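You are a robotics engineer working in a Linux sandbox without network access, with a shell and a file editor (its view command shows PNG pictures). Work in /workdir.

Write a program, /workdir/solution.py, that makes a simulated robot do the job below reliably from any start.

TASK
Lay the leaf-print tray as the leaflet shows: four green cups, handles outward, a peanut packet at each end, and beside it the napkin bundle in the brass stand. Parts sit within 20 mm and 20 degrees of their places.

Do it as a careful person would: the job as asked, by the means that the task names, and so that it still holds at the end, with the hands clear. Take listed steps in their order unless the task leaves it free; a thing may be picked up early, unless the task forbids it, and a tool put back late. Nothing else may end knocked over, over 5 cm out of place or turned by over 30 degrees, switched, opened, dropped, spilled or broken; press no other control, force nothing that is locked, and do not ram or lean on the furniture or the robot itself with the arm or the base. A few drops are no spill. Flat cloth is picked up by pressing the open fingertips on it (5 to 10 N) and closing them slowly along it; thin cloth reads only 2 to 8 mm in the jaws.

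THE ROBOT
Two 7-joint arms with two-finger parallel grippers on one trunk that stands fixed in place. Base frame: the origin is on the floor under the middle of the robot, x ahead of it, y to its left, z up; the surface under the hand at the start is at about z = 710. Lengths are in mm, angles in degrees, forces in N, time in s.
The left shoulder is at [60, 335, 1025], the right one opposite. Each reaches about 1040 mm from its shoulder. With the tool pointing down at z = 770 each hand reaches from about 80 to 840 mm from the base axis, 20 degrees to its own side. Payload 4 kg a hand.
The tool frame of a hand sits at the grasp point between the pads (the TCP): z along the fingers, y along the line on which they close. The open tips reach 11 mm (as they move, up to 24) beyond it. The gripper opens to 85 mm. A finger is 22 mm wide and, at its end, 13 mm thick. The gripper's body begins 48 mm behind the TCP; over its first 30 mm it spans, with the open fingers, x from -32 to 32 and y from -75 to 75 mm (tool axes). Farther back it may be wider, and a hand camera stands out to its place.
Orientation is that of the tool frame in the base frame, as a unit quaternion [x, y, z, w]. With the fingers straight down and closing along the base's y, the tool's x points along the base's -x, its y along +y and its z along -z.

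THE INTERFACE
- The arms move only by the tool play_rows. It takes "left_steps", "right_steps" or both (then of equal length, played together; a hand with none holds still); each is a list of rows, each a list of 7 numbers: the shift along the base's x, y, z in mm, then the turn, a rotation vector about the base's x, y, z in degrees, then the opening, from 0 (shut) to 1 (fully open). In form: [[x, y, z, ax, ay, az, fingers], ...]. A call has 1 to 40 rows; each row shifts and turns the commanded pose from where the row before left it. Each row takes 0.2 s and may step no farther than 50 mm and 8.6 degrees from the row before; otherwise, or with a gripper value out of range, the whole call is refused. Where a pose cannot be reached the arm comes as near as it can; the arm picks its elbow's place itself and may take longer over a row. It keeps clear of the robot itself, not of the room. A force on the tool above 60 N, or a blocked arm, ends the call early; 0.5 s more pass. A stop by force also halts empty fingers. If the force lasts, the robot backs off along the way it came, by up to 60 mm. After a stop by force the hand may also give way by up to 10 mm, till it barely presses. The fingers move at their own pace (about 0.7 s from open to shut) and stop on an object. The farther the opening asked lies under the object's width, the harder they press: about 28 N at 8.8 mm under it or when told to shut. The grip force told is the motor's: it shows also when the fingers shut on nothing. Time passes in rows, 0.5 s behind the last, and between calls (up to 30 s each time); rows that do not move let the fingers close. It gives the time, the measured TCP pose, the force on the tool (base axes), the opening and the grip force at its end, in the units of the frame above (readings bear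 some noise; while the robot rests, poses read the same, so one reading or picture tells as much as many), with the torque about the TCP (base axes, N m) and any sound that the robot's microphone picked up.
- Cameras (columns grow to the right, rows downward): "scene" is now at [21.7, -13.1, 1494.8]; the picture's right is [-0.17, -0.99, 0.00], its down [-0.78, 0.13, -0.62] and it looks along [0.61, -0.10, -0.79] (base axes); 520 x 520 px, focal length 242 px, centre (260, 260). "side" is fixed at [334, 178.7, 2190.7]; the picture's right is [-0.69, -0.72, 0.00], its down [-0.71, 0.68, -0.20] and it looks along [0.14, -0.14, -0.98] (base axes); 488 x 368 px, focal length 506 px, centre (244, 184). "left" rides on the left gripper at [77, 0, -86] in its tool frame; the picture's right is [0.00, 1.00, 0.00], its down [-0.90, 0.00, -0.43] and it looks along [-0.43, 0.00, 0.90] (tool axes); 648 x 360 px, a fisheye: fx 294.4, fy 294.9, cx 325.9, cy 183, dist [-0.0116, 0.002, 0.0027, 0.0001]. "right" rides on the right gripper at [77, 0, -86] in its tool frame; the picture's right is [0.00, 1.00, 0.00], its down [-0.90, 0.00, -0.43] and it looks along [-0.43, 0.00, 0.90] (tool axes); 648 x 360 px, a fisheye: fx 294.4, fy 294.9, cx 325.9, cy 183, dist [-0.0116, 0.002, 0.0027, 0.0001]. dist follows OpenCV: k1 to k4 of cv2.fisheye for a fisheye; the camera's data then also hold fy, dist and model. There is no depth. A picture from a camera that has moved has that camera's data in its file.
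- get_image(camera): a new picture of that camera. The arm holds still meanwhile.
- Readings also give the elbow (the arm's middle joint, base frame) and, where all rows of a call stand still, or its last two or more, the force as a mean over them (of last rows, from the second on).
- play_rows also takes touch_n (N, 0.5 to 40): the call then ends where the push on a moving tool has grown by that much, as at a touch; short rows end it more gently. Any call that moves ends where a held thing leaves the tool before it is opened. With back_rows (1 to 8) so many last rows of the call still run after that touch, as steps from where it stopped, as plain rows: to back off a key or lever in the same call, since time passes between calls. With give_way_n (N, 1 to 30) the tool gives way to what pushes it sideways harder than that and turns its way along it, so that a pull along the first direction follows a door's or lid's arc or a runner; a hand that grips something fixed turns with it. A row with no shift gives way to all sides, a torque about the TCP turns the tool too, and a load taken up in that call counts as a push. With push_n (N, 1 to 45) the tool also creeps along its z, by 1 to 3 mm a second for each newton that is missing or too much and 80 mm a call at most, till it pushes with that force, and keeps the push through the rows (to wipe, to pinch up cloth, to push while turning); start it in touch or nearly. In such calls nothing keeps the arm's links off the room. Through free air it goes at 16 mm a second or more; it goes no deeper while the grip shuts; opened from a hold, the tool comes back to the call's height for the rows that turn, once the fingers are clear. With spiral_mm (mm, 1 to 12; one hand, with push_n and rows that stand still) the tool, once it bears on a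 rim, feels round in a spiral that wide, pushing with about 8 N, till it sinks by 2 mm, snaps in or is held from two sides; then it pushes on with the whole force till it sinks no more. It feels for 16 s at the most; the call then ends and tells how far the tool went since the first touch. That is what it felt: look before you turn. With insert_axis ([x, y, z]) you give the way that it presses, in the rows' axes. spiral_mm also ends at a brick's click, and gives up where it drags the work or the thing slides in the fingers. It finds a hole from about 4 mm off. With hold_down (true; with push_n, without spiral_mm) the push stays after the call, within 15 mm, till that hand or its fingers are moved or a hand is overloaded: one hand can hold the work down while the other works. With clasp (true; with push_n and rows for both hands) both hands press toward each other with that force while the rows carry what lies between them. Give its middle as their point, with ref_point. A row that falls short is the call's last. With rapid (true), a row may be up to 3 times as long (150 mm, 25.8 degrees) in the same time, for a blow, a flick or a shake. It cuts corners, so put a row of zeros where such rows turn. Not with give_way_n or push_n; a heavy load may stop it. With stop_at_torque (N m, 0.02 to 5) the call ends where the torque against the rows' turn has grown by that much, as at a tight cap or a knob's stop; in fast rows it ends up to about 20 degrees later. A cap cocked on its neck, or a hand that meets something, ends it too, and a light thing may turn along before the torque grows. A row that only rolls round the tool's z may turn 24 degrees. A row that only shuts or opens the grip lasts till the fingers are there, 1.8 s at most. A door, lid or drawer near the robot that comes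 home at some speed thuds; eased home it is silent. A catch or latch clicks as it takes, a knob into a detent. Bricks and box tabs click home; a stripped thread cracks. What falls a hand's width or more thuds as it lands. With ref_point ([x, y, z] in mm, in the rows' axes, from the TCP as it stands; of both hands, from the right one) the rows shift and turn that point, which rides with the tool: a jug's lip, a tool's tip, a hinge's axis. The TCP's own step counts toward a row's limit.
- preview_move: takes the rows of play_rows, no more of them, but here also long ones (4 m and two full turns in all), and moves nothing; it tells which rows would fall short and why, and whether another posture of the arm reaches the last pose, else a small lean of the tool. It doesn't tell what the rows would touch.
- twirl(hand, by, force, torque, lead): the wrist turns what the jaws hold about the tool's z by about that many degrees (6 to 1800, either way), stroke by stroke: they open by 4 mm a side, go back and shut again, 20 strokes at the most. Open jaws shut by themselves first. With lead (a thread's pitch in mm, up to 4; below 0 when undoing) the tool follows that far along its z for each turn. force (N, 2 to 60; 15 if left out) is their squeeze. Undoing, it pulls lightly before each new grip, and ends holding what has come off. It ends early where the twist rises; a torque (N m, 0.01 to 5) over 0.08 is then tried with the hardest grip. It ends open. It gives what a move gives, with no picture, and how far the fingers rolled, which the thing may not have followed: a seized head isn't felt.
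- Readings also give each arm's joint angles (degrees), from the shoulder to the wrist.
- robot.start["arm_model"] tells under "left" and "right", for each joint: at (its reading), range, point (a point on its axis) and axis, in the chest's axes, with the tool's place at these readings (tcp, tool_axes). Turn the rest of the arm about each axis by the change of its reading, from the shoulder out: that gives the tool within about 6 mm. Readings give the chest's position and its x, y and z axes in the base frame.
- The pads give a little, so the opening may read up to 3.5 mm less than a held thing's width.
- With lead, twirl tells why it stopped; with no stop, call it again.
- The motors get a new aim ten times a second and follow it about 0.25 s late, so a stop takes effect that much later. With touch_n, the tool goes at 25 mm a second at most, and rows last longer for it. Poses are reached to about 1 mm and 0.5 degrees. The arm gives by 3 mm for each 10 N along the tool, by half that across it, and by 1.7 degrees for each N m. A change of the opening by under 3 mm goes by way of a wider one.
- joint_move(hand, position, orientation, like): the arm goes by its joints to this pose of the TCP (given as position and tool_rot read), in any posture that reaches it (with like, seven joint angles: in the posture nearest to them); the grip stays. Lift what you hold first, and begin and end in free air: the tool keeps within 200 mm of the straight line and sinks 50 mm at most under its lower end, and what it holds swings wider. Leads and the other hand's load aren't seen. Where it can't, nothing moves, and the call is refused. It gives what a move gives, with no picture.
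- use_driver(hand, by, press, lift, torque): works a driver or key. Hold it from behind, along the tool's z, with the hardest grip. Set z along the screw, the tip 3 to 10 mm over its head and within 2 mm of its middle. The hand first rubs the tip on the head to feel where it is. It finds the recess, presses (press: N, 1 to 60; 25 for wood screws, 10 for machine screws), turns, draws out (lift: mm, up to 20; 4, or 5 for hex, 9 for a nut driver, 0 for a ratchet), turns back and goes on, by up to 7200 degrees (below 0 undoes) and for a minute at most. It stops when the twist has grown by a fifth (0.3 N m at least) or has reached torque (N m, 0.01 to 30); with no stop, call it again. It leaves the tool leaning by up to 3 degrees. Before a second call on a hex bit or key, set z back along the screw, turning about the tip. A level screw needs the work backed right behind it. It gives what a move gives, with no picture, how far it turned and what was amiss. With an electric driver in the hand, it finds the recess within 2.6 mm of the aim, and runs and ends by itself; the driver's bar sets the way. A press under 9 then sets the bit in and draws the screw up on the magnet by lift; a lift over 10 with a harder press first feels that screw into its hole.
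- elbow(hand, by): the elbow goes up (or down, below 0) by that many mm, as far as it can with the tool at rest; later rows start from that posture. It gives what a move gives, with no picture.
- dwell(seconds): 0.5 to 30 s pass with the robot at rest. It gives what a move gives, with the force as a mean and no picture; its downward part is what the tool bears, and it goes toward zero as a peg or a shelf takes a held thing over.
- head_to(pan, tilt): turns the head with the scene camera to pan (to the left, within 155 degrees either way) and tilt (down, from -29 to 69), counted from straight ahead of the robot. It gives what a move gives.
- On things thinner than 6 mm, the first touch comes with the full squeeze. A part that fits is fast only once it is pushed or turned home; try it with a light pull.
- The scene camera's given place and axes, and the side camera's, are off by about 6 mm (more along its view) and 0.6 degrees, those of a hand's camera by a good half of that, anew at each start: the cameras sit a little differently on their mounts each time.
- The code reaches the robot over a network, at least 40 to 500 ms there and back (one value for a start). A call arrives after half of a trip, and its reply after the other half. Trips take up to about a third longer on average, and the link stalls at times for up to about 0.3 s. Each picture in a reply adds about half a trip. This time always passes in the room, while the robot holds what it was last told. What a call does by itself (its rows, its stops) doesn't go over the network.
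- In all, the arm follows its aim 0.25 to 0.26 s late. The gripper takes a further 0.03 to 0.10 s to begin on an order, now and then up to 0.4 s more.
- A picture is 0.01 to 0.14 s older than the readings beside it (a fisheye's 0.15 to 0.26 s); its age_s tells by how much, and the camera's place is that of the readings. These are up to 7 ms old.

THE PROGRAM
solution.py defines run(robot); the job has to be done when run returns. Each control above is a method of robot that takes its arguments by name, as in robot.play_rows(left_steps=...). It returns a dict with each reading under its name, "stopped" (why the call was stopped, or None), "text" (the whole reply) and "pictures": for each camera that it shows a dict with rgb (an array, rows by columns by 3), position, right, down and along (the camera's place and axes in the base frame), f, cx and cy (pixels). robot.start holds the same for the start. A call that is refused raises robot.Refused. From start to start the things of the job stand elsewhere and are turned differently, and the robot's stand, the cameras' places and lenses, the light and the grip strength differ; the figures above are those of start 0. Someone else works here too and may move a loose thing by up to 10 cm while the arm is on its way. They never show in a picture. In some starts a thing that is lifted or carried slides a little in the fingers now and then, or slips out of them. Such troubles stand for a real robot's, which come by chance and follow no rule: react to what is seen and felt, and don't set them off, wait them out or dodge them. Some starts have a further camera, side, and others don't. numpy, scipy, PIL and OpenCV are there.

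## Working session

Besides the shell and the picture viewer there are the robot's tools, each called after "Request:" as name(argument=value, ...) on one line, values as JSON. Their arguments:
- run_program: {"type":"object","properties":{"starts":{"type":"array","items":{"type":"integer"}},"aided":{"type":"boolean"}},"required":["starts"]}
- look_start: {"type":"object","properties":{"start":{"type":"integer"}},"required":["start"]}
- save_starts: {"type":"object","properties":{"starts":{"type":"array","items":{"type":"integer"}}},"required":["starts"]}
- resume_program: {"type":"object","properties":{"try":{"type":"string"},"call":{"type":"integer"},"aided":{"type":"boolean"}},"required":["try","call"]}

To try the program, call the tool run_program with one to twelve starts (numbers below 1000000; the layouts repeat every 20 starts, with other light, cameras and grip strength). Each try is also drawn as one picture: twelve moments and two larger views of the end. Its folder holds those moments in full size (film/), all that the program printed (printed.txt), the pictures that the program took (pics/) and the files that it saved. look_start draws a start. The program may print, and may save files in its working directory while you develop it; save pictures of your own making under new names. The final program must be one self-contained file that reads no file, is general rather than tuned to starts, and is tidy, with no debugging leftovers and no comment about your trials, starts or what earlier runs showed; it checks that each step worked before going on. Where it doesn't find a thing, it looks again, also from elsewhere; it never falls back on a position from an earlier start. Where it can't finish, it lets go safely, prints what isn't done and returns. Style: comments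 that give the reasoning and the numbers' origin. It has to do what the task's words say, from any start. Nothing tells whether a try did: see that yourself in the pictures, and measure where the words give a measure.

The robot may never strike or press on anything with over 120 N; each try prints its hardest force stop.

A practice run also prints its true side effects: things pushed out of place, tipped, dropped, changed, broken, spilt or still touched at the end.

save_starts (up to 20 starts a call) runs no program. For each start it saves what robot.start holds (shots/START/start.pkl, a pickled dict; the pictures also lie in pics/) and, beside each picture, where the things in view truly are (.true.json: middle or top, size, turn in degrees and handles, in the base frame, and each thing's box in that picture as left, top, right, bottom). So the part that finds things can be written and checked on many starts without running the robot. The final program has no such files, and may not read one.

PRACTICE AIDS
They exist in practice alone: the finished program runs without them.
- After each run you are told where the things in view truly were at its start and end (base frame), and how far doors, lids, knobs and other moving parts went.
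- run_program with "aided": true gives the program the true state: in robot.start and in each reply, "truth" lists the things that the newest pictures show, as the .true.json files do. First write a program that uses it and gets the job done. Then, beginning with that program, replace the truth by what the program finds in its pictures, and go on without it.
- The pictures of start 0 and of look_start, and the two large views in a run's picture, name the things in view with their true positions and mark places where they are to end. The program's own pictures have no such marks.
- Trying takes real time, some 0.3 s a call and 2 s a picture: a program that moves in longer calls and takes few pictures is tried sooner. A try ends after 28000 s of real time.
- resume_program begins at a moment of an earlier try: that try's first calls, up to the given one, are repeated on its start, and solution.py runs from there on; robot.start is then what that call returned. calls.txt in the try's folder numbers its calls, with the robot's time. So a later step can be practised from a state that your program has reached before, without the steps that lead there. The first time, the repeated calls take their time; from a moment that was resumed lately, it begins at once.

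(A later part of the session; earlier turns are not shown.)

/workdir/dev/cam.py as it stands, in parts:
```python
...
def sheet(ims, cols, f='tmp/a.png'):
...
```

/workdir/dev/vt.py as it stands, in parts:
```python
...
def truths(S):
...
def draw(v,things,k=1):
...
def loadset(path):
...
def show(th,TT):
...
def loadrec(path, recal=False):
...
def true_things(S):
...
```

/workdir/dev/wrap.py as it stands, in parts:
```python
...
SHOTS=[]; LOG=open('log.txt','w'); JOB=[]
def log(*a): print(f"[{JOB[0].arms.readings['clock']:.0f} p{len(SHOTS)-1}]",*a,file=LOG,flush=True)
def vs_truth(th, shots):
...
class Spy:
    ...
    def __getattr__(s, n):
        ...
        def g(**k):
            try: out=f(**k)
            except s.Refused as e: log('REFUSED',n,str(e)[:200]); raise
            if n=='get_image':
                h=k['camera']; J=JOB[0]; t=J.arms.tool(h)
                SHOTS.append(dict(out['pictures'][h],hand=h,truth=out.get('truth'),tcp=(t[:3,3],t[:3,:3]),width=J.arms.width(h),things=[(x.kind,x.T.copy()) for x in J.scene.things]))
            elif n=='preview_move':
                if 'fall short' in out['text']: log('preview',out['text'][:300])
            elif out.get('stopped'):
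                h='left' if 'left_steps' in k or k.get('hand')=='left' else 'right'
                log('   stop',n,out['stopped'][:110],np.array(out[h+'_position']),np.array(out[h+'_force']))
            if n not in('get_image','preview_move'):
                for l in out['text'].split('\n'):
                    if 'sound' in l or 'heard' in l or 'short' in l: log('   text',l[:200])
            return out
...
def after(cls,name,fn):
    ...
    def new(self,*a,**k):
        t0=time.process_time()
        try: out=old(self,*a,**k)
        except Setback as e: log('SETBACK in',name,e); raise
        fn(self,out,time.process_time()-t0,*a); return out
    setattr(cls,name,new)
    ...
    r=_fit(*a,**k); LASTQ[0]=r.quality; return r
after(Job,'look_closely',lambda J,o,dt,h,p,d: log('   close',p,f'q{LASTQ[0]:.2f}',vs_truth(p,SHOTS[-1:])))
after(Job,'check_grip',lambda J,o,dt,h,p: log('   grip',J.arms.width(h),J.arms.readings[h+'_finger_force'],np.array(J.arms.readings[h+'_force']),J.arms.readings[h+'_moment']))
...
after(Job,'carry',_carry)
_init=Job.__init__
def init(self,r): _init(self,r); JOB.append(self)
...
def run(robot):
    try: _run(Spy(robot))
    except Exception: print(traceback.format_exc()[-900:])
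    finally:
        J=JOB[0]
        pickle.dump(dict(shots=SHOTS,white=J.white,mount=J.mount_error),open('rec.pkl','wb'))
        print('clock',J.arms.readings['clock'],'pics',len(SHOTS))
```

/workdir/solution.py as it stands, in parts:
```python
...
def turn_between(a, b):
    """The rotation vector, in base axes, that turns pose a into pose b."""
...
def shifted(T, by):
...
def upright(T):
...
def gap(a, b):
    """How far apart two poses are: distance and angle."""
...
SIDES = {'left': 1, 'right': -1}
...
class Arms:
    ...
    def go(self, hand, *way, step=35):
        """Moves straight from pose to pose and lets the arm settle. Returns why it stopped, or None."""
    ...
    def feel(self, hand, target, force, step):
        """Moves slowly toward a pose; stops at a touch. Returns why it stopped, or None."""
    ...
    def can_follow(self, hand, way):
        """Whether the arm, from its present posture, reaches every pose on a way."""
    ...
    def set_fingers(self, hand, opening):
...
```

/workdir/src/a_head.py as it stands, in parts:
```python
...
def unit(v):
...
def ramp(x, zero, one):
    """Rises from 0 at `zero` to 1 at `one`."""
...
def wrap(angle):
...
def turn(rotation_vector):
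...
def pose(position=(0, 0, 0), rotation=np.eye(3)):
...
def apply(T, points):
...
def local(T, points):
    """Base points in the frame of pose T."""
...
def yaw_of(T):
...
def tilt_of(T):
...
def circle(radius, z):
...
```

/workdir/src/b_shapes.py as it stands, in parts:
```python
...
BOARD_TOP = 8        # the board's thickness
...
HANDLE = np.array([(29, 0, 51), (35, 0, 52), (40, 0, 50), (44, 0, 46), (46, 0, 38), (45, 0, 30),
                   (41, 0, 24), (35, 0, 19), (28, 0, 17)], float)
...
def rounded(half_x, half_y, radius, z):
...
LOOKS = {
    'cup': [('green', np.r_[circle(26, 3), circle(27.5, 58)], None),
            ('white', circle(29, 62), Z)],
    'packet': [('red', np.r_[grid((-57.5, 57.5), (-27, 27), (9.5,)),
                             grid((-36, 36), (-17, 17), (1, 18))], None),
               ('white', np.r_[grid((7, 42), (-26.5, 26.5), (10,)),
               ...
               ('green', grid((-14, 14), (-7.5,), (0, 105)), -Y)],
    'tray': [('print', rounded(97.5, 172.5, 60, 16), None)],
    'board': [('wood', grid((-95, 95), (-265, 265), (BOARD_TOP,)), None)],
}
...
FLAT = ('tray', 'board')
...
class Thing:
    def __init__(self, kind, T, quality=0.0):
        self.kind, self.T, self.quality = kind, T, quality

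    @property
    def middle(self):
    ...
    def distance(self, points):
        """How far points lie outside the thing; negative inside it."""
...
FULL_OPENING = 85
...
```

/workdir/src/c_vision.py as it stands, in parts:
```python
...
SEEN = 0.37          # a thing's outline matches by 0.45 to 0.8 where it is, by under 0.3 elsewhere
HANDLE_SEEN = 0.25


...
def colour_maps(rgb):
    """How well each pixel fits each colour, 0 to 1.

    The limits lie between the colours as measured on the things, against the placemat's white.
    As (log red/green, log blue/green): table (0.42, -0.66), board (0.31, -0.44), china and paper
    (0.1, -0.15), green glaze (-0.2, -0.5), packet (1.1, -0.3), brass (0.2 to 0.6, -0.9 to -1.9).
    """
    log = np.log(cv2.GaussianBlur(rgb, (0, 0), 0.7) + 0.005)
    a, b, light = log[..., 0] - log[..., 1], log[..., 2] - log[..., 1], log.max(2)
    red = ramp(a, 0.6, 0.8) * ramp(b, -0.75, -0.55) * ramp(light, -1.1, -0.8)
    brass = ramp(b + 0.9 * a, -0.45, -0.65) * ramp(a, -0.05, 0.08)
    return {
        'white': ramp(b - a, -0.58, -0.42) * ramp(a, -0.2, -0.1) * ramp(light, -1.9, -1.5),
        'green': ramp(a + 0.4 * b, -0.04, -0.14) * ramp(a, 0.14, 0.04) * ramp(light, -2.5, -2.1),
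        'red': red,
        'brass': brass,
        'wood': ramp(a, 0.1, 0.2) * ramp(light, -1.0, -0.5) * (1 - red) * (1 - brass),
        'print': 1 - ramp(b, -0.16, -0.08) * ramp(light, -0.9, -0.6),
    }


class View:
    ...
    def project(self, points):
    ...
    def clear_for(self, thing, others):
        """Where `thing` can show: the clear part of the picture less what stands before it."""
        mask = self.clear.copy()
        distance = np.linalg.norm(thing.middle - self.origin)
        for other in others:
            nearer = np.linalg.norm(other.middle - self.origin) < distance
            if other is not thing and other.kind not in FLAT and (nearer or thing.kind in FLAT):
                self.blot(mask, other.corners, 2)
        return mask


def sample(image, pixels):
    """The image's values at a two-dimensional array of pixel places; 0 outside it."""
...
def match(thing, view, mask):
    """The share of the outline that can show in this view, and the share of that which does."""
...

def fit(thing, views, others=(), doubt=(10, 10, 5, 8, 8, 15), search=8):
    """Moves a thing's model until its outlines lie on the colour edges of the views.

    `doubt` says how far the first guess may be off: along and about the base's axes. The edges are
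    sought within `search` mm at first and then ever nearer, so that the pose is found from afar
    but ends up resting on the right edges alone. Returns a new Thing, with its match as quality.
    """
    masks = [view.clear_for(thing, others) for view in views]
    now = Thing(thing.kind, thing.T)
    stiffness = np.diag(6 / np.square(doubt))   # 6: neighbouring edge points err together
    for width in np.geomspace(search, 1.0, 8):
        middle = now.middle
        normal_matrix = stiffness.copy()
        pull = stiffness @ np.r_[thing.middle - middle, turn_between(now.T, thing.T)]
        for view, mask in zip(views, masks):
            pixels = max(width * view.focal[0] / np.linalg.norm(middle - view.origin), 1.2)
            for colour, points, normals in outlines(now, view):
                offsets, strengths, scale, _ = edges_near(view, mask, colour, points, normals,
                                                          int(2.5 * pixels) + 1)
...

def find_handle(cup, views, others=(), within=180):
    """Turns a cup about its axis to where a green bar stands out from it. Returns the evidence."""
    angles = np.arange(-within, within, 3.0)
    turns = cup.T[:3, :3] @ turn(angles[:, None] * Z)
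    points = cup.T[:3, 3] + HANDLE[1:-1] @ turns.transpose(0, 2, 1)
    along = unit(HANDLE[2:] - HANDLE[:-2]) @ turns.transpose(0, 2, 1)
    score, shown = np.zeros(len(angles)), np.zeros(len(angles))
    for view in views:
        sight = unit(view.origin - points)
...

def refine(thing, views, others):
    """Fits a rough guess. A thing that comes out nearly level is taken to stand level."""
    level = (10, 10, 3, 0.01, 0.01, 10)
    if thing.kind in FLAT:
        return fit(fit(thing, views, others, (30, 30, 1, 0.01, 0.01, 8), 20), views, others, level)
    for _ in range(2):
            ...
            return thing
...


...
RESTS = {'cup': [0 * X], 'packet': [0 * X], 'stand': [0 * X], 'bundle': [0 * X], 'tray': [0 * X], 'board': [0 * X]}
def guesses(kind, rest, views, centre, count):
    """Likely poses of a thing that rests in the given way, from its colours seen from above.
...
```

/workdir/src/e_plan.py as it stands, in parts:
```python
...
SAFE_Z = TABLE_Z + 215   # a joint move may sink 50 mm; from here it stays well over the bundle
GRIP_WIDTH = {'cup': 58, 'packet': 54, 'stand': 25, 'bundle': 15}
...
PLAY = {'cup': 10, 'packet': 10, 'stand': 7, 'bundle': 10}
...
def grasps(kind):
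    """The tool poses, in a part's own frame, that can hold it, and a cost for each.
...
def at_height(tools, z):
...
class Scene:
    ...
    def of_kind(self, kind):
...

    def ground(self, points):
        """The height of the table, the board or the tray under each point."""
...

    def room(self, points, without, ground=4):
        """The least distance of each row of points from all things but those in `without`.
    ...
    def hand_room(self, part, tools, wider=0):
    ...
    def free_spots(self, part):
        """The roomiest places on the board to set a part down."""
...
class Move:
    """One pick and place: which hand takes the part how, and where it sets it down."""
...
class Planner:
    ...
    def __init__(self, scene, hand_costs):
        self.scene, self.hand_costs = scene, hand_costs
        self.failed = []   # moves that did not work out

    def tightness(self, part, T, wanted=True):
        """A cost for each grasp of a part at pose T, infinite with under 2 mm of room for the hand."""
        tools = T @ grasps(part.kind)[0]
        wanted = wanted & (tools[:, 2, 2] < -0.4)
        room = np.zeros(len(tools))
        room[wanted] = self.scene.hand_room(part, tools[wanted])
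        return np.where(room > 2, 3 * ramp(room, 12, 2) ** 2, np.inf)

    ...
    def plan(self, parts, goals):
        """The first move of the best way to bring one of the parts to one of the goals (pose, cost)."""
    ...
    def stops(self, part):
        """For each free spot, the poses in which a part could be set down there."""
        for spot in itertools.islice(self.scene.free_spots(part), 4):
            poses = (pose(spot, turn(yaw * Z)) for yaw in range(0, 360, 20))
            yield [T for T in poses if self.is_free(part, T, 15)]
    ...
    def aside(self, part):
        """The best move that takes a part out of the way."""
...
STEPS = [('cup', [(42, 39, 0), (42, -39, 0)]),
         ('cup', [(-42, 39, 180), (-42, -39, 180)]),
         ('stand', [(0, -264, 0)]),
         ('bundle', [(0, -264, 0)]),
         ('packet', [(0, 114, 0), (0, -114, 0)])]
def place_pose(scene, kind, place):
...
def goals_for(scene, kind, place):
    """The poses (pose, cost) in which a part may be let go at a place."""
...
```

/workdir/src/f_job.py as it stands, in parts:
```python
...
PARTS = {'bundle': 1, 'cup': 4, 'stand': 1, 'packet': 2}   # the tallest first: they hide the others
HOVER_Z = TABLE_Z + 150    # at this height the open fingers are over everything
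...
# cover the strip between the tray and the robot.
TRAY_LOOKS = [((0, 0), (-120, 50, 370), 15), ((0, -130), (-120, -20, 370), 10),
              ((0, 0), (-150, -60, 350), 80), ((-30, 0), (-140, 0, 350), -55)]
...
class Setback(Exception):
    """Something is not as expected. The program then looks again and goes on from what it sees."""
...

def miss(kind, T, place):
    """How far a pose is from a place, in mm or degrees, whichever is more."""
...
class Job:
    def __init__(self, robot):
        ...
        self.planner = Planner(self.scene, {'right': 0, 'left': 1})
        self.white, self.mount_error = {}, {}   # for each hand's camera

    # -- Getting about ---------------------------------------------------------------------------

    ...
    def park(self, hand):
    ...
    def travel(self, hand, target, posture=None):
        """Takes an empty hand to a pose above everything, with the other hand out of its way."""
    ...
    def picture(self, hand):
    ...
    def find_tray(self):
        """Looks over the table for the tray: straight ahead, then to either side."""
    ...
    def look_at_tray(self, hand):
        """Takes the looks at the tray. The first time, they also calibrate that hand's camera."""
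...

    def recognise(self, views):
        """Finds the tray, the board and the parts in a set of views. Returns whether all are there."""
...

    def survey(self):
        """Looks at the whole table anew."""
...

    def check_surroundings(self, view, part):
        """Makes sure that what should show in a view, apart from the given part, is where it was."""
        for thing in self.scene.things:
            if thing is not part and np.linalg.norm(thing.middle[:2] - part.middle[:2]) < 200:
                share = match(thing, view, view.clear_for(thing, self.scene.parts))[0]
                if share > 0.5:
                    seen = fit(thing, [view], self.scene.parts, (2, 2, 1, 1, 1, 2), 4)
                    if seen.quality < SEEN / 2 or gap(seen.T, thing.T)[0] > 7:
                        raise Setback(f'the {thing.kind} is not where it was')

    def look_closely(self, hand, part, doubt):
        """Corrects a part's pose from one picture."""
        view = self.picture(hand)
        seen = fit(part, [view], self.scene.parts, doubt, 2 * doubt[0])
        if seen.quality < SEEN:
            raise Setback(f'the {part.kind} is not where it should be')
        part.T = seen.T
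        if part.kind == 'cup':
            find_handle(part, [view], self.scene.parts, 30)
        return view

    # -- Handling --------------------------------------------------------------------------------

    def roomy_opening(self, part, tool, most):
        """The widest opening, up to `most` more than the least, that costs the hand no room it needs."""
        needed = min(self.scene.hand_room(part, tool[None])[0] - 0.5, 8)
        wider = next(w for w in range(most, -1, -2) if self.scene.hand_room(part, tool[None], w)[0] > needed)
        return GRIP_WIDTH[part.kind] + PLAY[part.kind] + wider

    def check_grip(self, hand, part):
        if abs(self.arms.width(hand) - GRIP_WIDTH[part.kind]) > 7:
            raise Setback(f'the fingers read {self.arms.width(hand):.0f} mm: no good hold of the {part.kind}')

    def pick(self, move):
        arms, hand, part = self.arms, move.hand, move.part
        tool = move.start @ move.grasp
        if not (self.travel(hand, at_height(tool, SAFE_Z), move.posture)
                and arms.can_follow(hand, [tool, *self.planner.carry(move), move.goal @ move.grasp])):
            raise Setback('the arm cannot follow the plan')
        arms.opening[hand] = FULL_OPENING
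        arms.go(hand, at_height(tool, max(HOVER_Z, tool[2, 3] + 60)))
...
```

View /workdir/tmp/a.png

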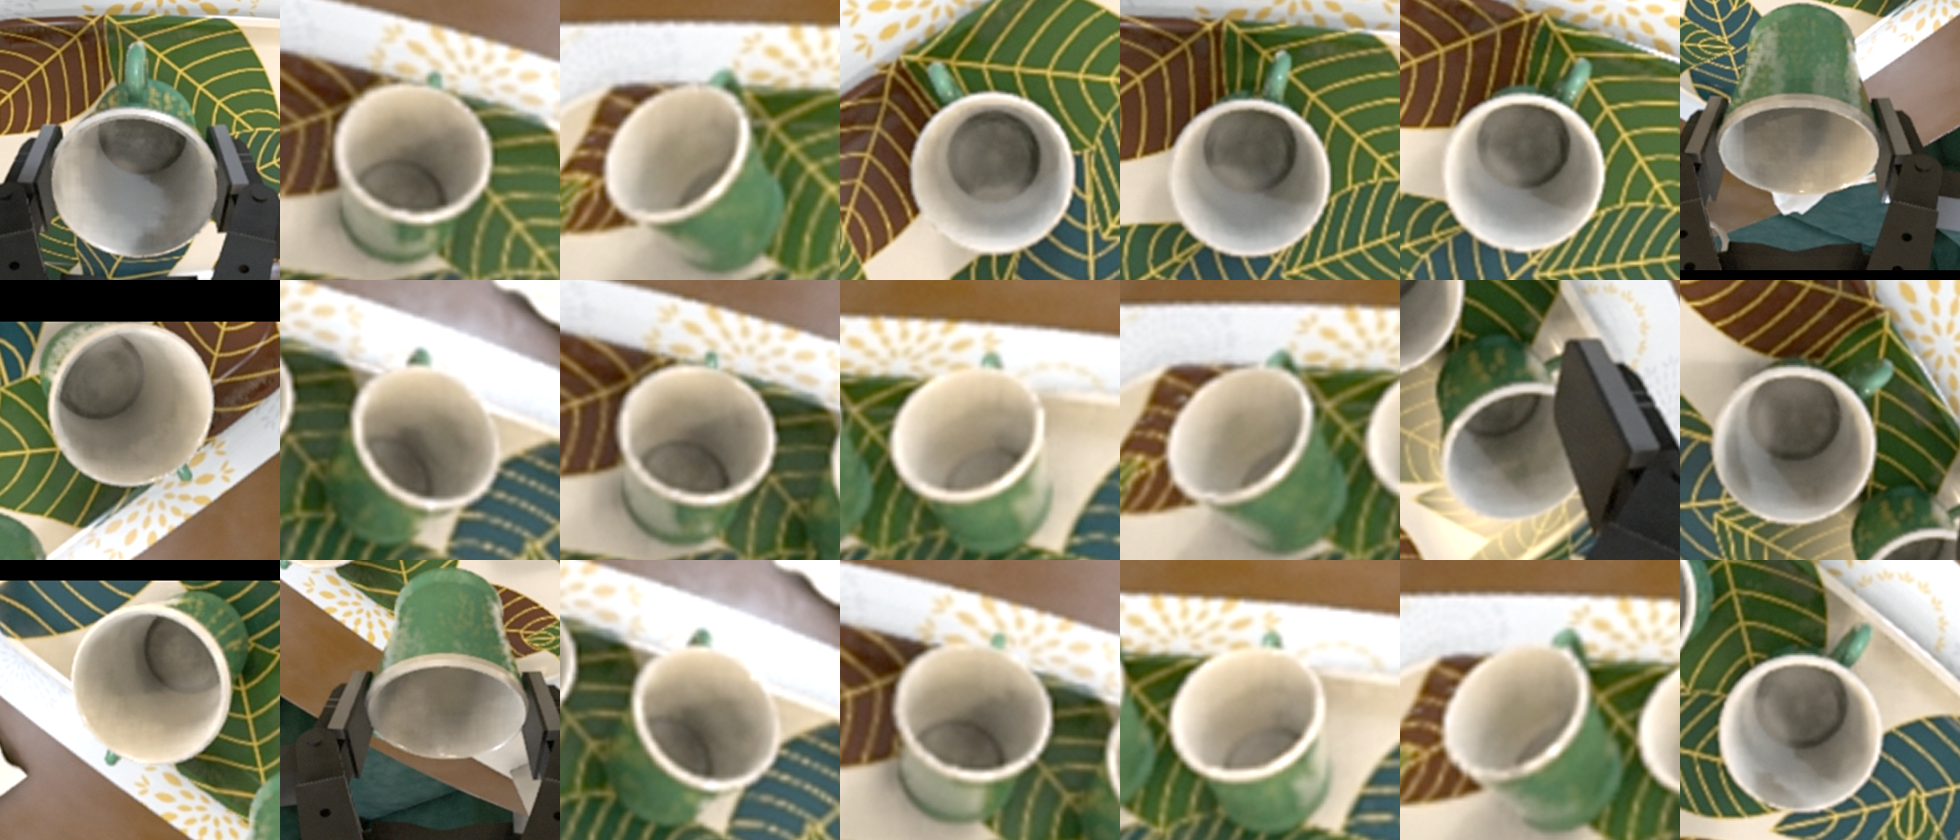

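```bash
cd /workdir && python3 - <<'E'
s=open('src/c_vision.py').read()
i=s.index("def find_handle"); j=s.index("def refine")
s=s[:i]+'''def handle_scores(cup, views, others, angles):
    """The evidence that a bar of green glaze stands out from a cup, for each of several turns of it."""
    turns = cup.T[:3, :3] @ turn(angles[:, None] * Z)
    points = cup.T[:3, 3] + HANDLE[1:-1] @ turns.transpose(0, 2, 1)
    along = unit(HANDLE[2:] - HANDLE[:-2]) @ turns.transpose(0, 2, 1)
    score, shown = np.zeros(len(angles)), np.zeros(len(angles))
    for view in views:
        sight = unit(view.origin - points)
        way = local(cup.T, points + sight * np.arange(4, 90, 4)[:, None, None, None])
        hidden = ((np.hypot(way[..., 0], way[..., 1]) < 30) & (way[..., 2] < 64)).any(0)
        across, sideways = np.cross(along, sight), turns[:, None, :, 1]
        across = unit(across + 0.3 * sideways * np.sign((across * sideways).sum(2, keepdims=True)))
        pixels = view.project(points)
        glaze = sample(view.colours['glaze'], pixels)
        flanks = [sample(view.colours['glaze'], view.project(points + side * across)) for side in (-6, 6)]
        weight = ~hidden * sample(view.clear_for(cup, others), pixels) * (np.arange(7, 0, -1) / 4)
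        weight *= np.linalg.norm(view.project(points + across) - pixels, axis=2)   # near views tell more
        bar = glaze - 0.5 * np.maximum(*flanks) - 0.3 * np.minimum(*flanks)
        score += (weight * (bar - 0.3 * (1 - sample(view.colours['green'], pixels)))).mean(1)
        shown += weight.mean(1)
    return score / (shown + 0.5)


def find_handle(cup, views, others=()):
    """Turns a cup about its axis to where its handle shows."""
    angles = np.arange(-180, 180, 3.0)
    score = handle_scores(cup, views, others, angles)
    score = (np.roll(score, 1) + 2 * score + np.roll(score, -1)) / 4
    cup.T = cup.T @ pose(rotation=turn(angles[score.argmax()] * Z))
    return score.max()


'''+s[j:]
s=s.replace("""        'red': red,
""","""        'glaze': ramp(a + 0.4 * b, -0.1, -0.25) * ramp(a, 0.02, -0.15) * ramp(log[..., 1], -1.5, -0.7),
        'red': red,
""")
open('src/c_vision.py','w').write(s)
E
cat > dev/t7.py <<'E'
exec(open('dev/vt.py').read())
cases=[]
R,S,V=loadrec('runs/010_start1',True)
cases.append(('sv',V[1:8],true_things(S[1:8]),None))
for i in (10,36,52,62,72): cases.append(('sv-tray',V[i:i+5],true_things(S[i:i+5]),'tray'))
for i in range(8,150):
    if S[i]['tcp'][0][2]<880: cases.append(('hover' if S[i]['width']>80 else 'held',[V[i]],true_things(S[i:i+1]),S[i]['tcp'][0]))
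for st in (21,22,25,27,29,31):
    S,TT,V=loadset(f'runs/009_start{st}'); cases.append(('sv',V,true_things(S),None))
A=np.arange(-180,180,3.); out={}
for name,V,TH,sel in cases:
    cups=[t for t in TH if t.kind=='cup']
    if isinstance(sel,str): cups=[t for t in cups if t.T[0,3]>700]
    elif sel is not None: cups=[min(cups,key=lambda t:np.linalg.norm(t.middle-sel))]
    for th in cups:
        O=[t for t in TH if t is not th]
        f=refine(th,V,O) if len(V)>1 or th.tilt>5 else fit(th,V,O,(3,3,1,1,1,1),6)
        f.T=f.T@pose(rotation=turn(wrap(yaw_of(th.T)-yaw_of(f.T))*Z))
        sc=handle_scores(f,V,O,A); sc=(np.roll(sc,1)+2*sc+np.roll(sc,-1))/4
        m=abs(A)<20; out.setdefault(name,[]).append(f"{sc[m].max():.2f}/{sc[abs(A)>30].max():.2f}@{A[m][sc[m].argmax()]:.0f}")
for k,v in out.items(): print(k,' '.join(v))
E
python3 dev/t7.py
```

```text
sv 0.39/-0.21@0 0.28/-0.10@0 0.43/-0.16@0 0.42/-0.01@0 0.48/-0.20@0 0.31/-0.10@0 0.43/-0.11@0 0.27/0.06@-3 0.45/-0.23@0 0.55/-0.14@0 0.43/-0.11@0 0.40/-0.13@0 0.42/-0.22@0 0.42/-0.16@0 0.53/0.02@-3 0.40/0.07@0 0.42/-0.22@0 0.28/-0.13@0 0.51/0.03@3 0.40/-0.04@0 0.52/-0.22@0 0.61/0.07@-3 0.39/-0.16@0 0.44/-0.06@0 0.54/-0.22@0 0.55/0.12@-3 0.33/0.08@0 0.18/0.10@0
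sv-tray 0.37/0.10@0 0.32/0.11@0 0.35/0.06@0 0.29/0.08@0 0.35/0.06@0 0.40/0.07@3 0.34/0.05@3 0.35/0.09@0 0.35/0.05@3
hover 0.51/-0.21@0 0.58/0.06@0 0.61/0.06@0 0.55/0.06@0 0.44/-0.07@-3 0.48/0.00@0 0.43/-0.21@0 0.42/-0.21@0 0.38/-0.06@0 0.46/0.06@0 0.56/-0.21@0 0.54/-0.21@0 0.48/0.21@0 0.38/-0.16@0 0.45/-0.21@0 0.39/0.04@0 0.42/-0.21@0 0.53/-0.21@0 0.44/0.04@3 0.48/-0.21@0 0.50/-0.21@0 0.43/0.16@3 0.25/-0.05@3 0.40/-0.21@0 0.52/0.12@0 0.51/0.06@0 0.45/0.12@0 0.58/0.06@0 0.58/0.08@0 0.51/0.04@0 0.63/0.04@0
held 0.58/0.04@0 0.47/0.06@0 0.00/0.10@-18 0.31/0.00@-3 0.00/0.17@-18 0.63/0.00@0 0.00/0.01@-18 0.31/0.00@0 0.43/0.02@-3 0.38/0.00@0 0.44/0.14@0 0.00/0.00@-18 0.50/0.01@0 0.00/0.11@-12 0.49/0.10@0 0.00/0.05@18 0.55/0.06@0 0.64/0.08@0 0.00/0.11@0 0.62/0.09@0 0.71/0.22@0
```

```bash
cd /workdir && cat > dev/t8.py <<'E'
exec(open('dev/vt.py').read())
R,S,V=loadrec('runs/010_start1',True)
I=[i for i in range(8,150) if S[i]['tcp'][0][2]<880]; VV={i:V[i] for i in I}
def test(r,z,body):
    LOOKS['cup']=[('green', np.r_[circle(body[0], body[1]), circle(body[2], 58)], None),('white', circle(r, z), Z)]
    E={'hover':[],'held':[]}; ims=[]
    for i in I:
        TH=true_things(S[i:i+1]); th=min([t for t in TH if t.kind=='cup'],key=lambda t:np.linalg.norm(t.middle-S[i]['tcp'][0]))
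        if th.tilt>6: continue
        f=fit(th,[VV[i]],[t for t in TH if t is not th],(4,4,4,8,8,1),8)
        T=pose(*S[i]['tcp']); d=(apply(f.T,(0,0,59))-apply(th.T,(0,0,59)))@T[:3,:3]
        E['hover' if S[i]['width']>80 else 'held'].append([*d,tilt_of(f.T)-th.tilt,f.quality*10])
        if S[i]['width']<80: ims.append(draw(VV[i],[f])[60:,174:474])
    print(r,z,body,*[f'{k} {np.mean(e,0)} sd {np.std(e,0)}' for k,e in E.items()])
    return ims
for r,z in ((29,62),(29,63),(29.5,62.5),(28.5,62.5)): ims=test(r,z,(26,3,27.5))
ims=test(29,62.5,(26,3,27.5))
sheet(ims[:12],6)
E
python3 dev/t8.py
```

```text
29 62 (26, 3, 27.5) hover [ 1.9 -0.3 -4.9  1.5  7.5] sd [1.4 0.7 1.  1.4 1.1] held [ 1.3 -0.6 -2.9  1.3  6.8] sd [1.2 1.1 1.  2.  1.2]
29 63 (26, 3, 27.5) hover [ 1.7 -0.3 -4.1  1.6  7.6] sd [1.2 0.7 1.1 1.6 1.1] held [ 1.1 -0.6 -2.   1.4  6.8] sd [1.2 1.1 1.  2.  1.2]
29.5 62.5 (26, 3, 27.5) hover [ 0.6 -0.4 -2.4  1.2  7.6] sd [1.1 0.7 1.1 1.4 1.1] held [ 0.3 -0.6 -1.5  1.2  6.8] sd [1.3 1.1 1.2 2.1 1.2]
28.5 62.5 (26, 3, 27.5) hover [ 3.1 -0.3 -6.7  1.9  7.5] sd [1.5 0.8 1.  1.4 1. ] held [ 2.1 -0.5 -3.4  1.7  6.7] sd [1.1 1.1 0.9 1.8 1.1]
29 62.5 (26, 3, 27.5) hover [ 1.8 -0.3 -4.5  1.5  7.5] sd [1.3 0.7 1.  1.4 1.1] held [ 1.2 -0.5 -2.4  1.3  6.8] sd [1.2 1.1 0.9 1.9 1.2]
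```

View /workdir/tmp/a.png

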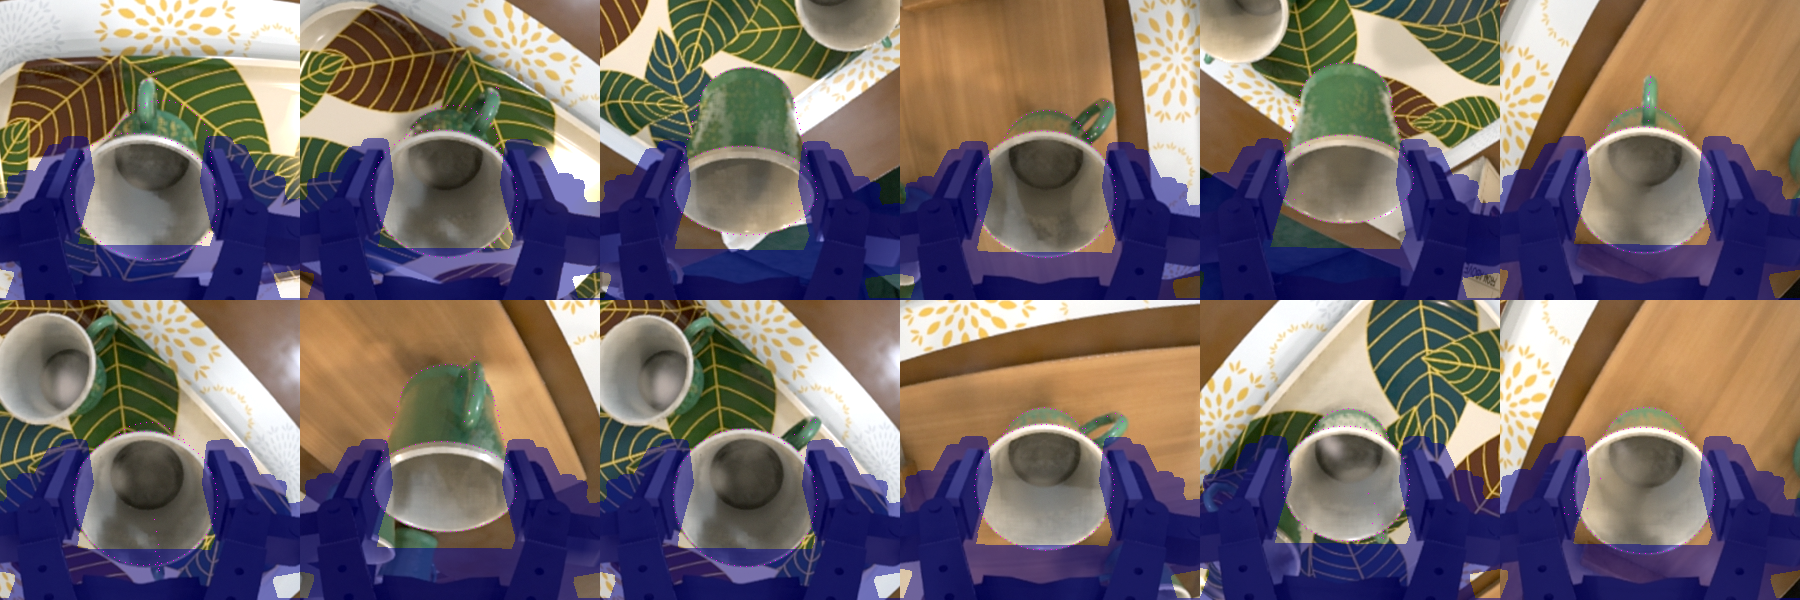

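```bash
cd /workdir && python3 - <<'E'
s=open('src/b_shapes.py').read()
s=s.replace("circle(29, 62), Z)","circle(29.8, 63), Z)")
s=s.replace("rounded(97.5, 172.5, 60, 16)","rounded(97.5, 172.5, 60, 14.5)")
s=s.replace("(-265, 265), (BOARD_TOP,))","(-265, 265), (BOARD_TOP - 1.5,))")
s=s.replace("""        self.kind, self.T, self.quality = kind, T, quality
""","""        self.kind, self.T, self.quality = kind, T, quality
        self.handle_known = False
""")
open('src/b_shapes.py','w').write(s)

s=open('src/c_vision.py').read()
s=s.replace("HANDLE_SEEN = 0.25\n","HANDLE_SEEN = 0.15   # a handle in view scores 0.2 to 0.7\n")
i=s.index("def find_handle"); j=s.index("def refine")
s=s[:i]+'''def find_handle(cup, views, others):
    """Turns a cup about its axis to where its handle shows. A known one stays unless it is seen elsewhere."""
    angles = np.arange(-180, 180, 3.0)
    score = handle_scores(cup, views, others, angles)
    score = (np.roll(score, 1) + 2 * score + np.roll(score, -1)) / 4
    best = np.argmax(score + 0.25 * cup.handle_known * np.exp(-(angles / 25) ** 2))
    if score[best] > HANDLE_SEEN or not cup.handle_known:
        cup.T = cup.T @ pose(rotation=turn(angles[best] * Z))
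        cup.handle_known = score[best] > HANDLE_SEEN


'''+s[j:]
s=s.replace("""def fit(thing, views, others=(), doubt=(10, 10, 5, 8, 8, 15), search=8):""","""def fit(thing, views, others, doubt, search=8, axes=np.eye(3)):""")
s=s.replace("along and about the base's axes.","along and about the given axes.")
s=s.replace("""    masks = [view.clear_for(thing, others) for view in views]
    now = Thing(thing.kind, thing.T)
    stiffness = np.diag(6 / np.square(doubt))   # 6: neighbouring edge points err together
""","""    views = [view for view in views if sample(view.clear, view.project(thing.corners)[None]).any()] or views[:1]
    masks = [view.clear_for(thing, others) for view in views]
    now = Thing(thing.kind, thing.T)
    axes = np.kron(np.eye(2), axes)
    stiffness = axes @ np.diag(6 / np.square(doubt)) @ axes.T   # 6: neighbouring edge points err together
""")
s=s.replace("""            if other is not thing and other.kind not in FLAT and (nearer or thing.kind in FLAT):
""","""            itself = other.kind == thing.kind and np.linalg.norm(other.middle - thing.middle) < 25
            if not itself and other.kind not in FLAT and (nearer or thing.kind in FLAT):
""")
open('src/c_vision.py','w').write(s)

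s=open('src/e_plan.py').read()
s=s.replace("""        for spot in itertools.islice(self.scene.free_spots(part), 4):
""","""        if part.kind == 'bundle':   # it stands safely only between its rails
            yield [self.scene.board.T @ pose((0, 15, BOARD_TOP), turn(yaw * Z)) for yaw in (0, 180)]
            return
        for spot in itertools.islice(self.scene.free_spots(part), 4):
""")
s=s.replace("""        self.failed = []   # moves that did not work out
""","""        self.failed = []   # moves that did not work out
        self.least_room = 2
""")
s=s.replace("infinite with under 2 mm of room for the hand.","infinite if the hand has too little room.")
s=s.replace("""        room = np.zeros(len(tools))
""","""        room = np.full(len(tools), -99.0)
""")
s=s.replace("np.where(room > 2, 3 * ramp(room, 12, 2) ** 2, np.inf)","np.where(room > self.least_room, 3 * (np.maximum(12 - room, 0) / 10) ** 2, np.inf)")
open('src/e_plan.py','w').write(s)

s=open('src/f_job.py').read()
s=s.replace("TRAY_LOOKS = [((0, 0), (-120, 50, 370), 15), ((0, -130), (-120, -20, 370), 10),","TRAY_LOOKS = [((0, 20), (-40, 20, 370), 15), ((0, -180), (-120, -60, 370), 10),")
i=s.index("    def recognise"); j=s.index("    def survey")
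s=s[:i]+'''    def search(self, kind, count, views, others):
        """The things of one kind in a set of views: first where they were, then by their colours."""
        def tries():
            yield from (thing for thing in self.scene.things if thing.kind == kind)
            for rest in RESTS[kind]:
                yield from guesses(kind, rest, views, apply(self.scene.tray.T, (-170, 0, 0))[:2], 2 * count + 2)

        found = []
        for guess in tries():
            thing = refine(guess, views, others)
            thing.handle_known = guess.handle_known and gap(thing.T, guess.T)[0] < 6
            rivals = [other for other in found if other.distance(thing.middle) < 8 or kind in FLAT]
            if thing.quality > max([SEEN] + [rival.quality + 0.03 for rival in rivals]):
                found = [other for other in found if other not in rivals] + [thing]
            if sum(thing.quality > SEEN + 0.1 for thing in found) >= count:
                break
        return sorted(found, key=lambda thing: -thing.quality)[:count]

    def recognise(self, views):
        """Finds the parts, the tray and the board in a set of views. Returns whether all are there."""
        scene, parts, complete = self.scene, [], True
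        for kind, count in PARTS.items():
            parts += self.search(kind, count, views, parts)
        for kind in FLAT:
            found = self.search(kind, 1, views, parts)
            setattr(scene, kind, found[0] if found else getattr(scene, kind))
            complete &= bool(found)
        scene.parts = parts
        for part in parts:
            if part.kind == 'cup':
                find_handle(part, views, parts)
                complete &= part.handle_known
            resting = scene.resting(part.kind, part.T)
            if part.kind != 'bundle' and gap(resting, part.T)[0] < 4 and tilt_of(part.T) < 1:
                part.T = resting
        return complete and len(parts) == sum(PARTS.values())

'''+s[j:]
i=s.index("    def check_surroundings")
s=s[:i]+'''    def check_surroundings(self, view, part):
        """Makes sure that the things around a part are where they were, as far as a view shows them."""
        for thing in self.scene.things:
            near = np.linalg.norm(thing.middle[:2] - part.middle[:2]) < 170 and thing is not part
            if near and match(thing, view, view.clear_for(thing, self.scene.parts))[0] > 0.45:
                seen = fit(thing, [view], self.scene.parts, (2, 2, 0.2, 0.2, 0.2, 2), 4)
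                if seen.quality < SEEN / 2 or gap(seen.T, thing.T)[0] > 7:
                    raise Setback(f'the {thing.kind} is not where it was')

    def locate(self, part, view, doubt):
        """Corrects where a resting part is, from a close view."""
        seen = fit(part, [view], self.scene.parts, (doubt, doubt, 0.2, 0.3, 0.3, doubt), 2 * doubt)
        if seen.quality < SEEN:
            raise Setback(f'the {part.kind} is not where it should be')
        part.T = seen.T
        if part.kind == 'cup':
            find_handle(part, [view], self.scene.parts)

    def locate_held(self, move):
        """Sees how the part sits in the hand. Between the pads it can slide, and turn about their line."""
        part, tool = move.part, self.arms.tool(move.hand)
        part.T = tool @ np.linalg.inv(move.grasp)
        view = self.picture(move.hand)
        seen = fit(part, [view], (), (5, 1, 5, 1, 8, 1), 8, tool[:3, :3])
        if seen.quality > SEEN:
            part.T = seen.T
            if part.kind == 'cup':
                find_handle(part, [view], ())
            move.grasp = np.linalg.inv(part.T) @ tool
        return view

    # -- Handling --------------------------------------------------------------------------------

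    def roomy_opening(self, part, tool, most):
        """The widest opening, up to `most` more than the least, that costs the hand no room it needs."""
        needed = min(self.scene.hand_room(part, tool[None])[0] - 0.5, 8)
        wider = next(w for w in range(most, -1, -2) if self.scene.hand_room(part, tool[None], w)[0] > needed)
        return GRIP_WIDTH[part.kind] + PLAY[part.kind] + wider

    def holds(self, move):
        width = GRIP_WIDTH[move.part.kind]
        return self.arms.opening[move.hand] < width and abs(self.arms.width(move.hand) - width) < 7

    def check_grip(self, move):
        if not self.holds(move):
            move.part.handle_known = False
            raise Setback(f'no hold of the {move.part.kind}, the fingers read {self.arms.width(move.hand):.0f} mm')

    def pick(self, move):
        arms, hand, part = self.arms, move.hand, move.part
        tool = move.start @ move.grasp
        if not (self.travel(hand, at_height(tool, SAFE_Z), move.posture)
                and arms.can_follow(hand, [tool, *self.planner.carry(move), move.goal @ move.grasp])):
            raise Setback('the arm cannot follow the plan')
        arms.opening[hand] = FULL_OPENING
        arms.go(hand, hovering(tool))
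        view = self.picture(hand)
        self.locate(part, view, 3)
        self.check_surroundings(view, part)
        if max(gap(part.T, move.start)) > 9:
            raise Setback(f'the {part.kind} has moved')
        move.start = part.T
        tool = move.start @ move.grasp
        # The fingers slide down along the part's sides, also where it leans.
        up = unit(Z - tool[2, 1] * tool[:3, 1])
        arms.opening[hand] = self.roomy_opening(part, tool, 14)
        arms.go(hand, shifted(tool, 45 * up))
        if arms.feel(hand, tool, 4, 4) and gap(arms.tool(hand), tool)[0] > 3:
            raise Setback(f'the hand met something on its way to the {part.kind}')
        # The fingers press hardest from 9 mm under a part's width.
        arms.set_fingers(hand, GRIP_WIDTH[part.kind] - 14)
        self.check_grip(move)

    def carry(self, move):
        """Lifts the part and takes it over its goal."""
        lifted, over = self.planner.carry(move)
        stopped = self.arms.go(move.hand, lifted, step=15) or self.arms.go(move.hand, over, step=30)
        self.check_grip(move)
        if stopped:
            raise Setback(f'the {move.part.kind} was stopped on its way')

    def lower(self, move):
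        """Lowers the part onto its goal by touch. Returns how far above the goal it stopped."""
        arms, hand, kind = self.arms, move.hand, move.part.kind
        tool = move.goal @ move.grasp
        arms.go(hand, at_height(tool, arms.tool(hand)[2, 3]), step=10)
        if not arms.feel(hand, shifted(tool, 7 * Z), 3, 4):
            # The last stretch goes at 6 mm/s: the arm stops 0.25 s late and gives 3 mm for each 10 N.
            tipped = kind == 'packet' and tilt_of(move.goal) > 5
            arms.feel(hand, tool if tipped else shifted(tool, -8 * Z), 2.5, 1.2)
        self.check_grip(move)
        return arms.tool(hand)[2, 3] - tool[2, 3]

    def let_go(self, move):
        arms, hand, part = self.arms, move.hand, move.part
        part.T = move.goal if part.kind == 'bundle' else self.scene.resting(part.kind, upright(move.goal))
        arms.set_fingers(hand, self.roomy_opening(part, arms.tool(hand), 6))
        arms.go(hand, hovering(arms.tool(hand)), step=12)
        arms.set_fingers(hand, FULL_OPENING)

    def set_down(self, move):
        part, view = move.part, self.locate_held(move)
        self.check_surroundings(view, part)
        for stand in self.scene.of_kind('stand'):
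            if part.kind == 'bundle' and gap(stand.T, move.goal)[0] < 10:
                # The slot leaves 2.5 mm a side, so the stand is located anew from right above it.
                self.locate(stand, view, 2)
                move.goal = min((T for T, _ in goals_for(self.scene, 'bundle', None)),
                                key=lambda T: gap(T, move.goal)[1])
        if self.lower(move) > 6:
            # It may have slid down in the fingers and be standing where it should.
            self.locate_held(move)
            if part.T[2, 3] > move.goal[2, 3] + 6:
                raise Setback(f'the {part.kind} met something above its place')
        self.let_go(move)
        self.locate(part, self.picture(move.hand), 5)

    def make(self, move):
        """Makes a move. After a setback a part that is still held goes back to where it came from."""
        arms, hand = self.arms, move.hand
        try:
            if hand not in self.mount_error:
                self.look_at_tray(hand)
            self.pick(move)
            self.carry(move)
            self.set_down(move)
        except Setback:
            self.planner.failed.append(move)
            if self.holds(move):
                lifted, over = self.planner.carry(move)
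                arms.go(hand, at_height(arms.tool(hand), max(over[2, 3], arms.tool(hand)[2, 3])), step=15)
                arms.go(hand, lifted, step=20)
                back = Move(move.part, move.goal, move.start, hand, move.index, None, 0)
                back.grasp = move.grasp
                self.lower(back)
                self.let_go(back)
            elif arms.opening[hand] < GRIP_WIDTH[move.part.kind]:
                arms.set_fingers(hand, arms.width(hand) + 10)
            raise

    # -- The whole -------------------------------------------------------------------------------

    def open_steps(self):
        """The steps that are not done, as (kind, empty places), and the parts that are not in place.

        20 mm and 20 degrees are allowed. A part that is off by more than 10 is set right, but from
        its kind's third correction on 16 will do.
        """
        steps, loose = [], list(self.scene.parts)
        for kind, places in STEPS:
            tolerance = 10 if self.moves_made.count(kind) < 2 * PARTS[kind] + 2 else 16
            empty = []
            for place in places:
                T = place_pose(self.scene, kind, place)
                there = [part for part in loose if part.kind == kind and miss(kind, part.T, T) < tolerance]
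                if kind == 'bundle':
                    there = [part for part in loose if part.kind == kind and self.scene.in_stand(part)]
                if there:
                    loose.remove(there[0])
                else:
                    empty.append(place)
            if empty:
                steps.append((kind, empty))
        return steps, loose

    def move_for(self, kind, places, loose):
        """A move that takes a step further: with one of its parts, or with one that is in the way."""
        parts = [part for part in loose if part.kind == kind]
        if not parts or kind == 'bundle' and not self.scene.of_kind('stand'):
            return None
        for bundle in self.scene.of_kind('bundle'):
            if kind == 'stand' and self.scene.in_stand(bundle):
                return self.planner.aside(bundle)
        # The right hand does most, so a left place is best filled before the one to its right.
        goals = [(T, cost + 1.5 * (kind == 'cup' and place != places[0])) for place in places
                 for T, cost in goals_for(self.scene, kind, place)]
        move = self.planner.plan(parts, goals)
        spots = np.array([part.middle for part in parts] + [T[:3, 3] for T, _ in goals])
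        for other in sorted(loose, key=lambda other: other.distance(spots).min()):
            if not move and other.distance(spots).min() < 70 and parts != [other]:
                move = self.planner.aside(other)
        return move

    def next_move(self):
        steps, loose = self.open_steps()
        for kind, places in steps:
            # As a last resort the hand may brush a neighbour; it goes down by touch anyway.
            for self.planner.least_room in (2, -1):
                move = self.move_for(kind, places, loose)
                if move:
                    return move
        return None

    def lay_tray(self):
        self.scene.tray = self.find_tray()
        surveyed = False
        while len(self.moves_made) < 30:
            if not surveyed:
                self.survey()
            surveyed, move = False, self.next_move()
            if not move:
                return
            try:
                while move and len(self.moves_made) < 30:
                    self.moves_made.append(move.part.kind)
                    self.make(move)
                    move = self.next_move()
            except Setback as setback:
                print('Looking again:', setback)


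def run(robot):
    job = Job(robot)
    job.lay_tray()
    for hand in SIDES:
        job.park(hand)
    print(job.open_steps()[0])
'''
s=s.replace("""        self.white, self.mount_error = {}, {}   # for each hand's camera
""","""        self.white, self.mount_error = {}, {}   # for each hand's camera
        self.moves_made = []                    # the kind of part in each
""")
s=s.replace('''def miss(kind''','''def hovering(tool):
    return at_height(tool, max(HOVER_Z, tool[2, 3] + 60))


def miss(kind''')
open('src/f_job.py','w').write(s)
s=open('src/e_plan.py').read()
s=s.replace('''    def ground(self, points):''','''    def in_stand(self, bundle):
        """Whether the bundle stands in the stand's slot, down on its base and near its middle."""
        return any((abs(local(stand.T, bundle.T[:3, 3]) - 3 * Z) < (12, 7, 7)).all() and tilt_of(bundle.T) < 12
                   for stand in self.of_kind('stand'))

    def ground(self, points):''')
open('src/e_plan.py','w').write(s)

s=open('dev/wrap.py').read()
i=s.index("after(Job,'look_closely'"); j=s.index("_init=Job")
s=s[:i]+'''after(Job,'locate',lambda J,o,dt,p,v,d: log('   close',p,f'q{LASTQ[0]:.2f}',vs_truth(p,SHOTS[-1:])))
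after(Job,'check_grip',lambda J,o,dt,m: log('   grip',J.arms.width(m.hand),np.array(J.arms.readings[m.hand+'_force']),J.arms.readings[m.hand+'_moment']))
after(Job,'lower',lambda J,o,dt,m: log('   lowered',round(o,1)))
def _held(J,o,dt,m):
    g=grasps(m.part.kind)[0][m.index]; a,b=np.linalg.inv(g),np.linalg.inv(m.grasp)
    log('   held',m.part,f'q{LASTQ[0]:.2f}',vs_truth(m.part,SHOTS[-1:]),'shift',apply(b,g[:3,3]),'turn',turn_between(a,b))
after(Job,'locate_held',_held)
_make=Job.make; BAD=[]
def make(J,m):
    if len(BAD)>=MAXBAD or J.arms.readings['clock']>MAXCLOCK: raise RuntimeError('dev stop')
    try: _make(J,m)
    except Setback as e: BAD.append(1); log('SETBACK',e); raise
Job.make=make
MAXBAD,MAXCLOCK=4,900
'''+s[j:]
s=s.replace("""        try: out=old(self,*a,**k)
        except Setback as e: log('SETBACK in',name,e); raise
""","""        try: out=old(self,*a,**k)
        except Setback as e: log('   failed',name,f'q{LASTQ[0]:.2f}'); raise
""")
s=s.replace("out['stopped'][:110]","out['stopped'].split('; the comm')[0].replace('the force on the tool changed by as much as was asked','touch')[11:110]")
s=s.replace("print(traceback.format_exc()[-900:])","print(traceback.format_exc()[-500:] if 'dev stop' not in traceback.format_exc()[-30:] else 'dev stop')")
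open('dev/wrap.py','w').write(s)
E
cat src/*.py dev/wrap.py > solution.py && python3 -c "import solution" ; rm -f log.txt; 
python3 - <<'E'
exec(open('dev/vt.py').read())
R,S,V=loadrec('runs/010_start1',True)
class Rb: start={}
J=Job(Rb()); J.scene.tray=[t for t in true_things(S[1:8]) if t.kind=='tray'][0]
for a,b in ((1,8),(10,15),(36,41)):
    t0=time.time(); print(J.recognise(V[a:b]),time.time()-t0); print(J.next_move().part, time.time()-t0)
for t in J.scene.things: print(show(t,truths(S[36:41])))
E
```

```text
True 8.839982748031616
cup at (469, -379, 718), turned 47, leaning 0 11.230987071990967
True 6.446812868118286
cup at (469, -219, 718), turned -132, leaning 0 7.633434295654297
True 6.364820241928101
cup at (361, -272, 718), turned 74, leaning 0 7.421392202377319
tray   q0.46 d[-1.3  2.   0.3] yaw  -0.6 tilt  0.0 (true tilt 0)
board  q0.85 d[-1.   1.   0.1] yaw  -0.1 tilt  0.0 (true tilt 0)
bundle q0.69 d[-0.6  0.7  1.1] yaw  -0.0 tilt  0.0 (true tilt 0)
cup    q0.78 d[-1.2  0.8  0. ] yaw  -1.1 tilt -0.2 (true tilt 15)
cup    q0.72 d[-1.4  2.4 -0.5] yaw   0.3 tilt  0.0 (true tilt 0)
cup    q0.64 d[-0.3  0.8 -0.5] yaw   2.4 tilt  0.0 (true tilt 0)
cup    q0.43 d[-0.4  1.  -0.5] yaw   0.1 tilt  0.0 (true tilt 0)
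stand  q0.56 d[-1.1  1.4  0. ] yaw  -0.2 tilt  0.0 (true tilt 0)
packet q0.67 d[ 0.4  1.5 -0.5] yaw  -0.0 tilt  0.0 (true tilt 0)
packet q0.57 d[-2.1  0.4 -0.5] yaw   0.1 tilt  0.0 (true tilt 0)
```

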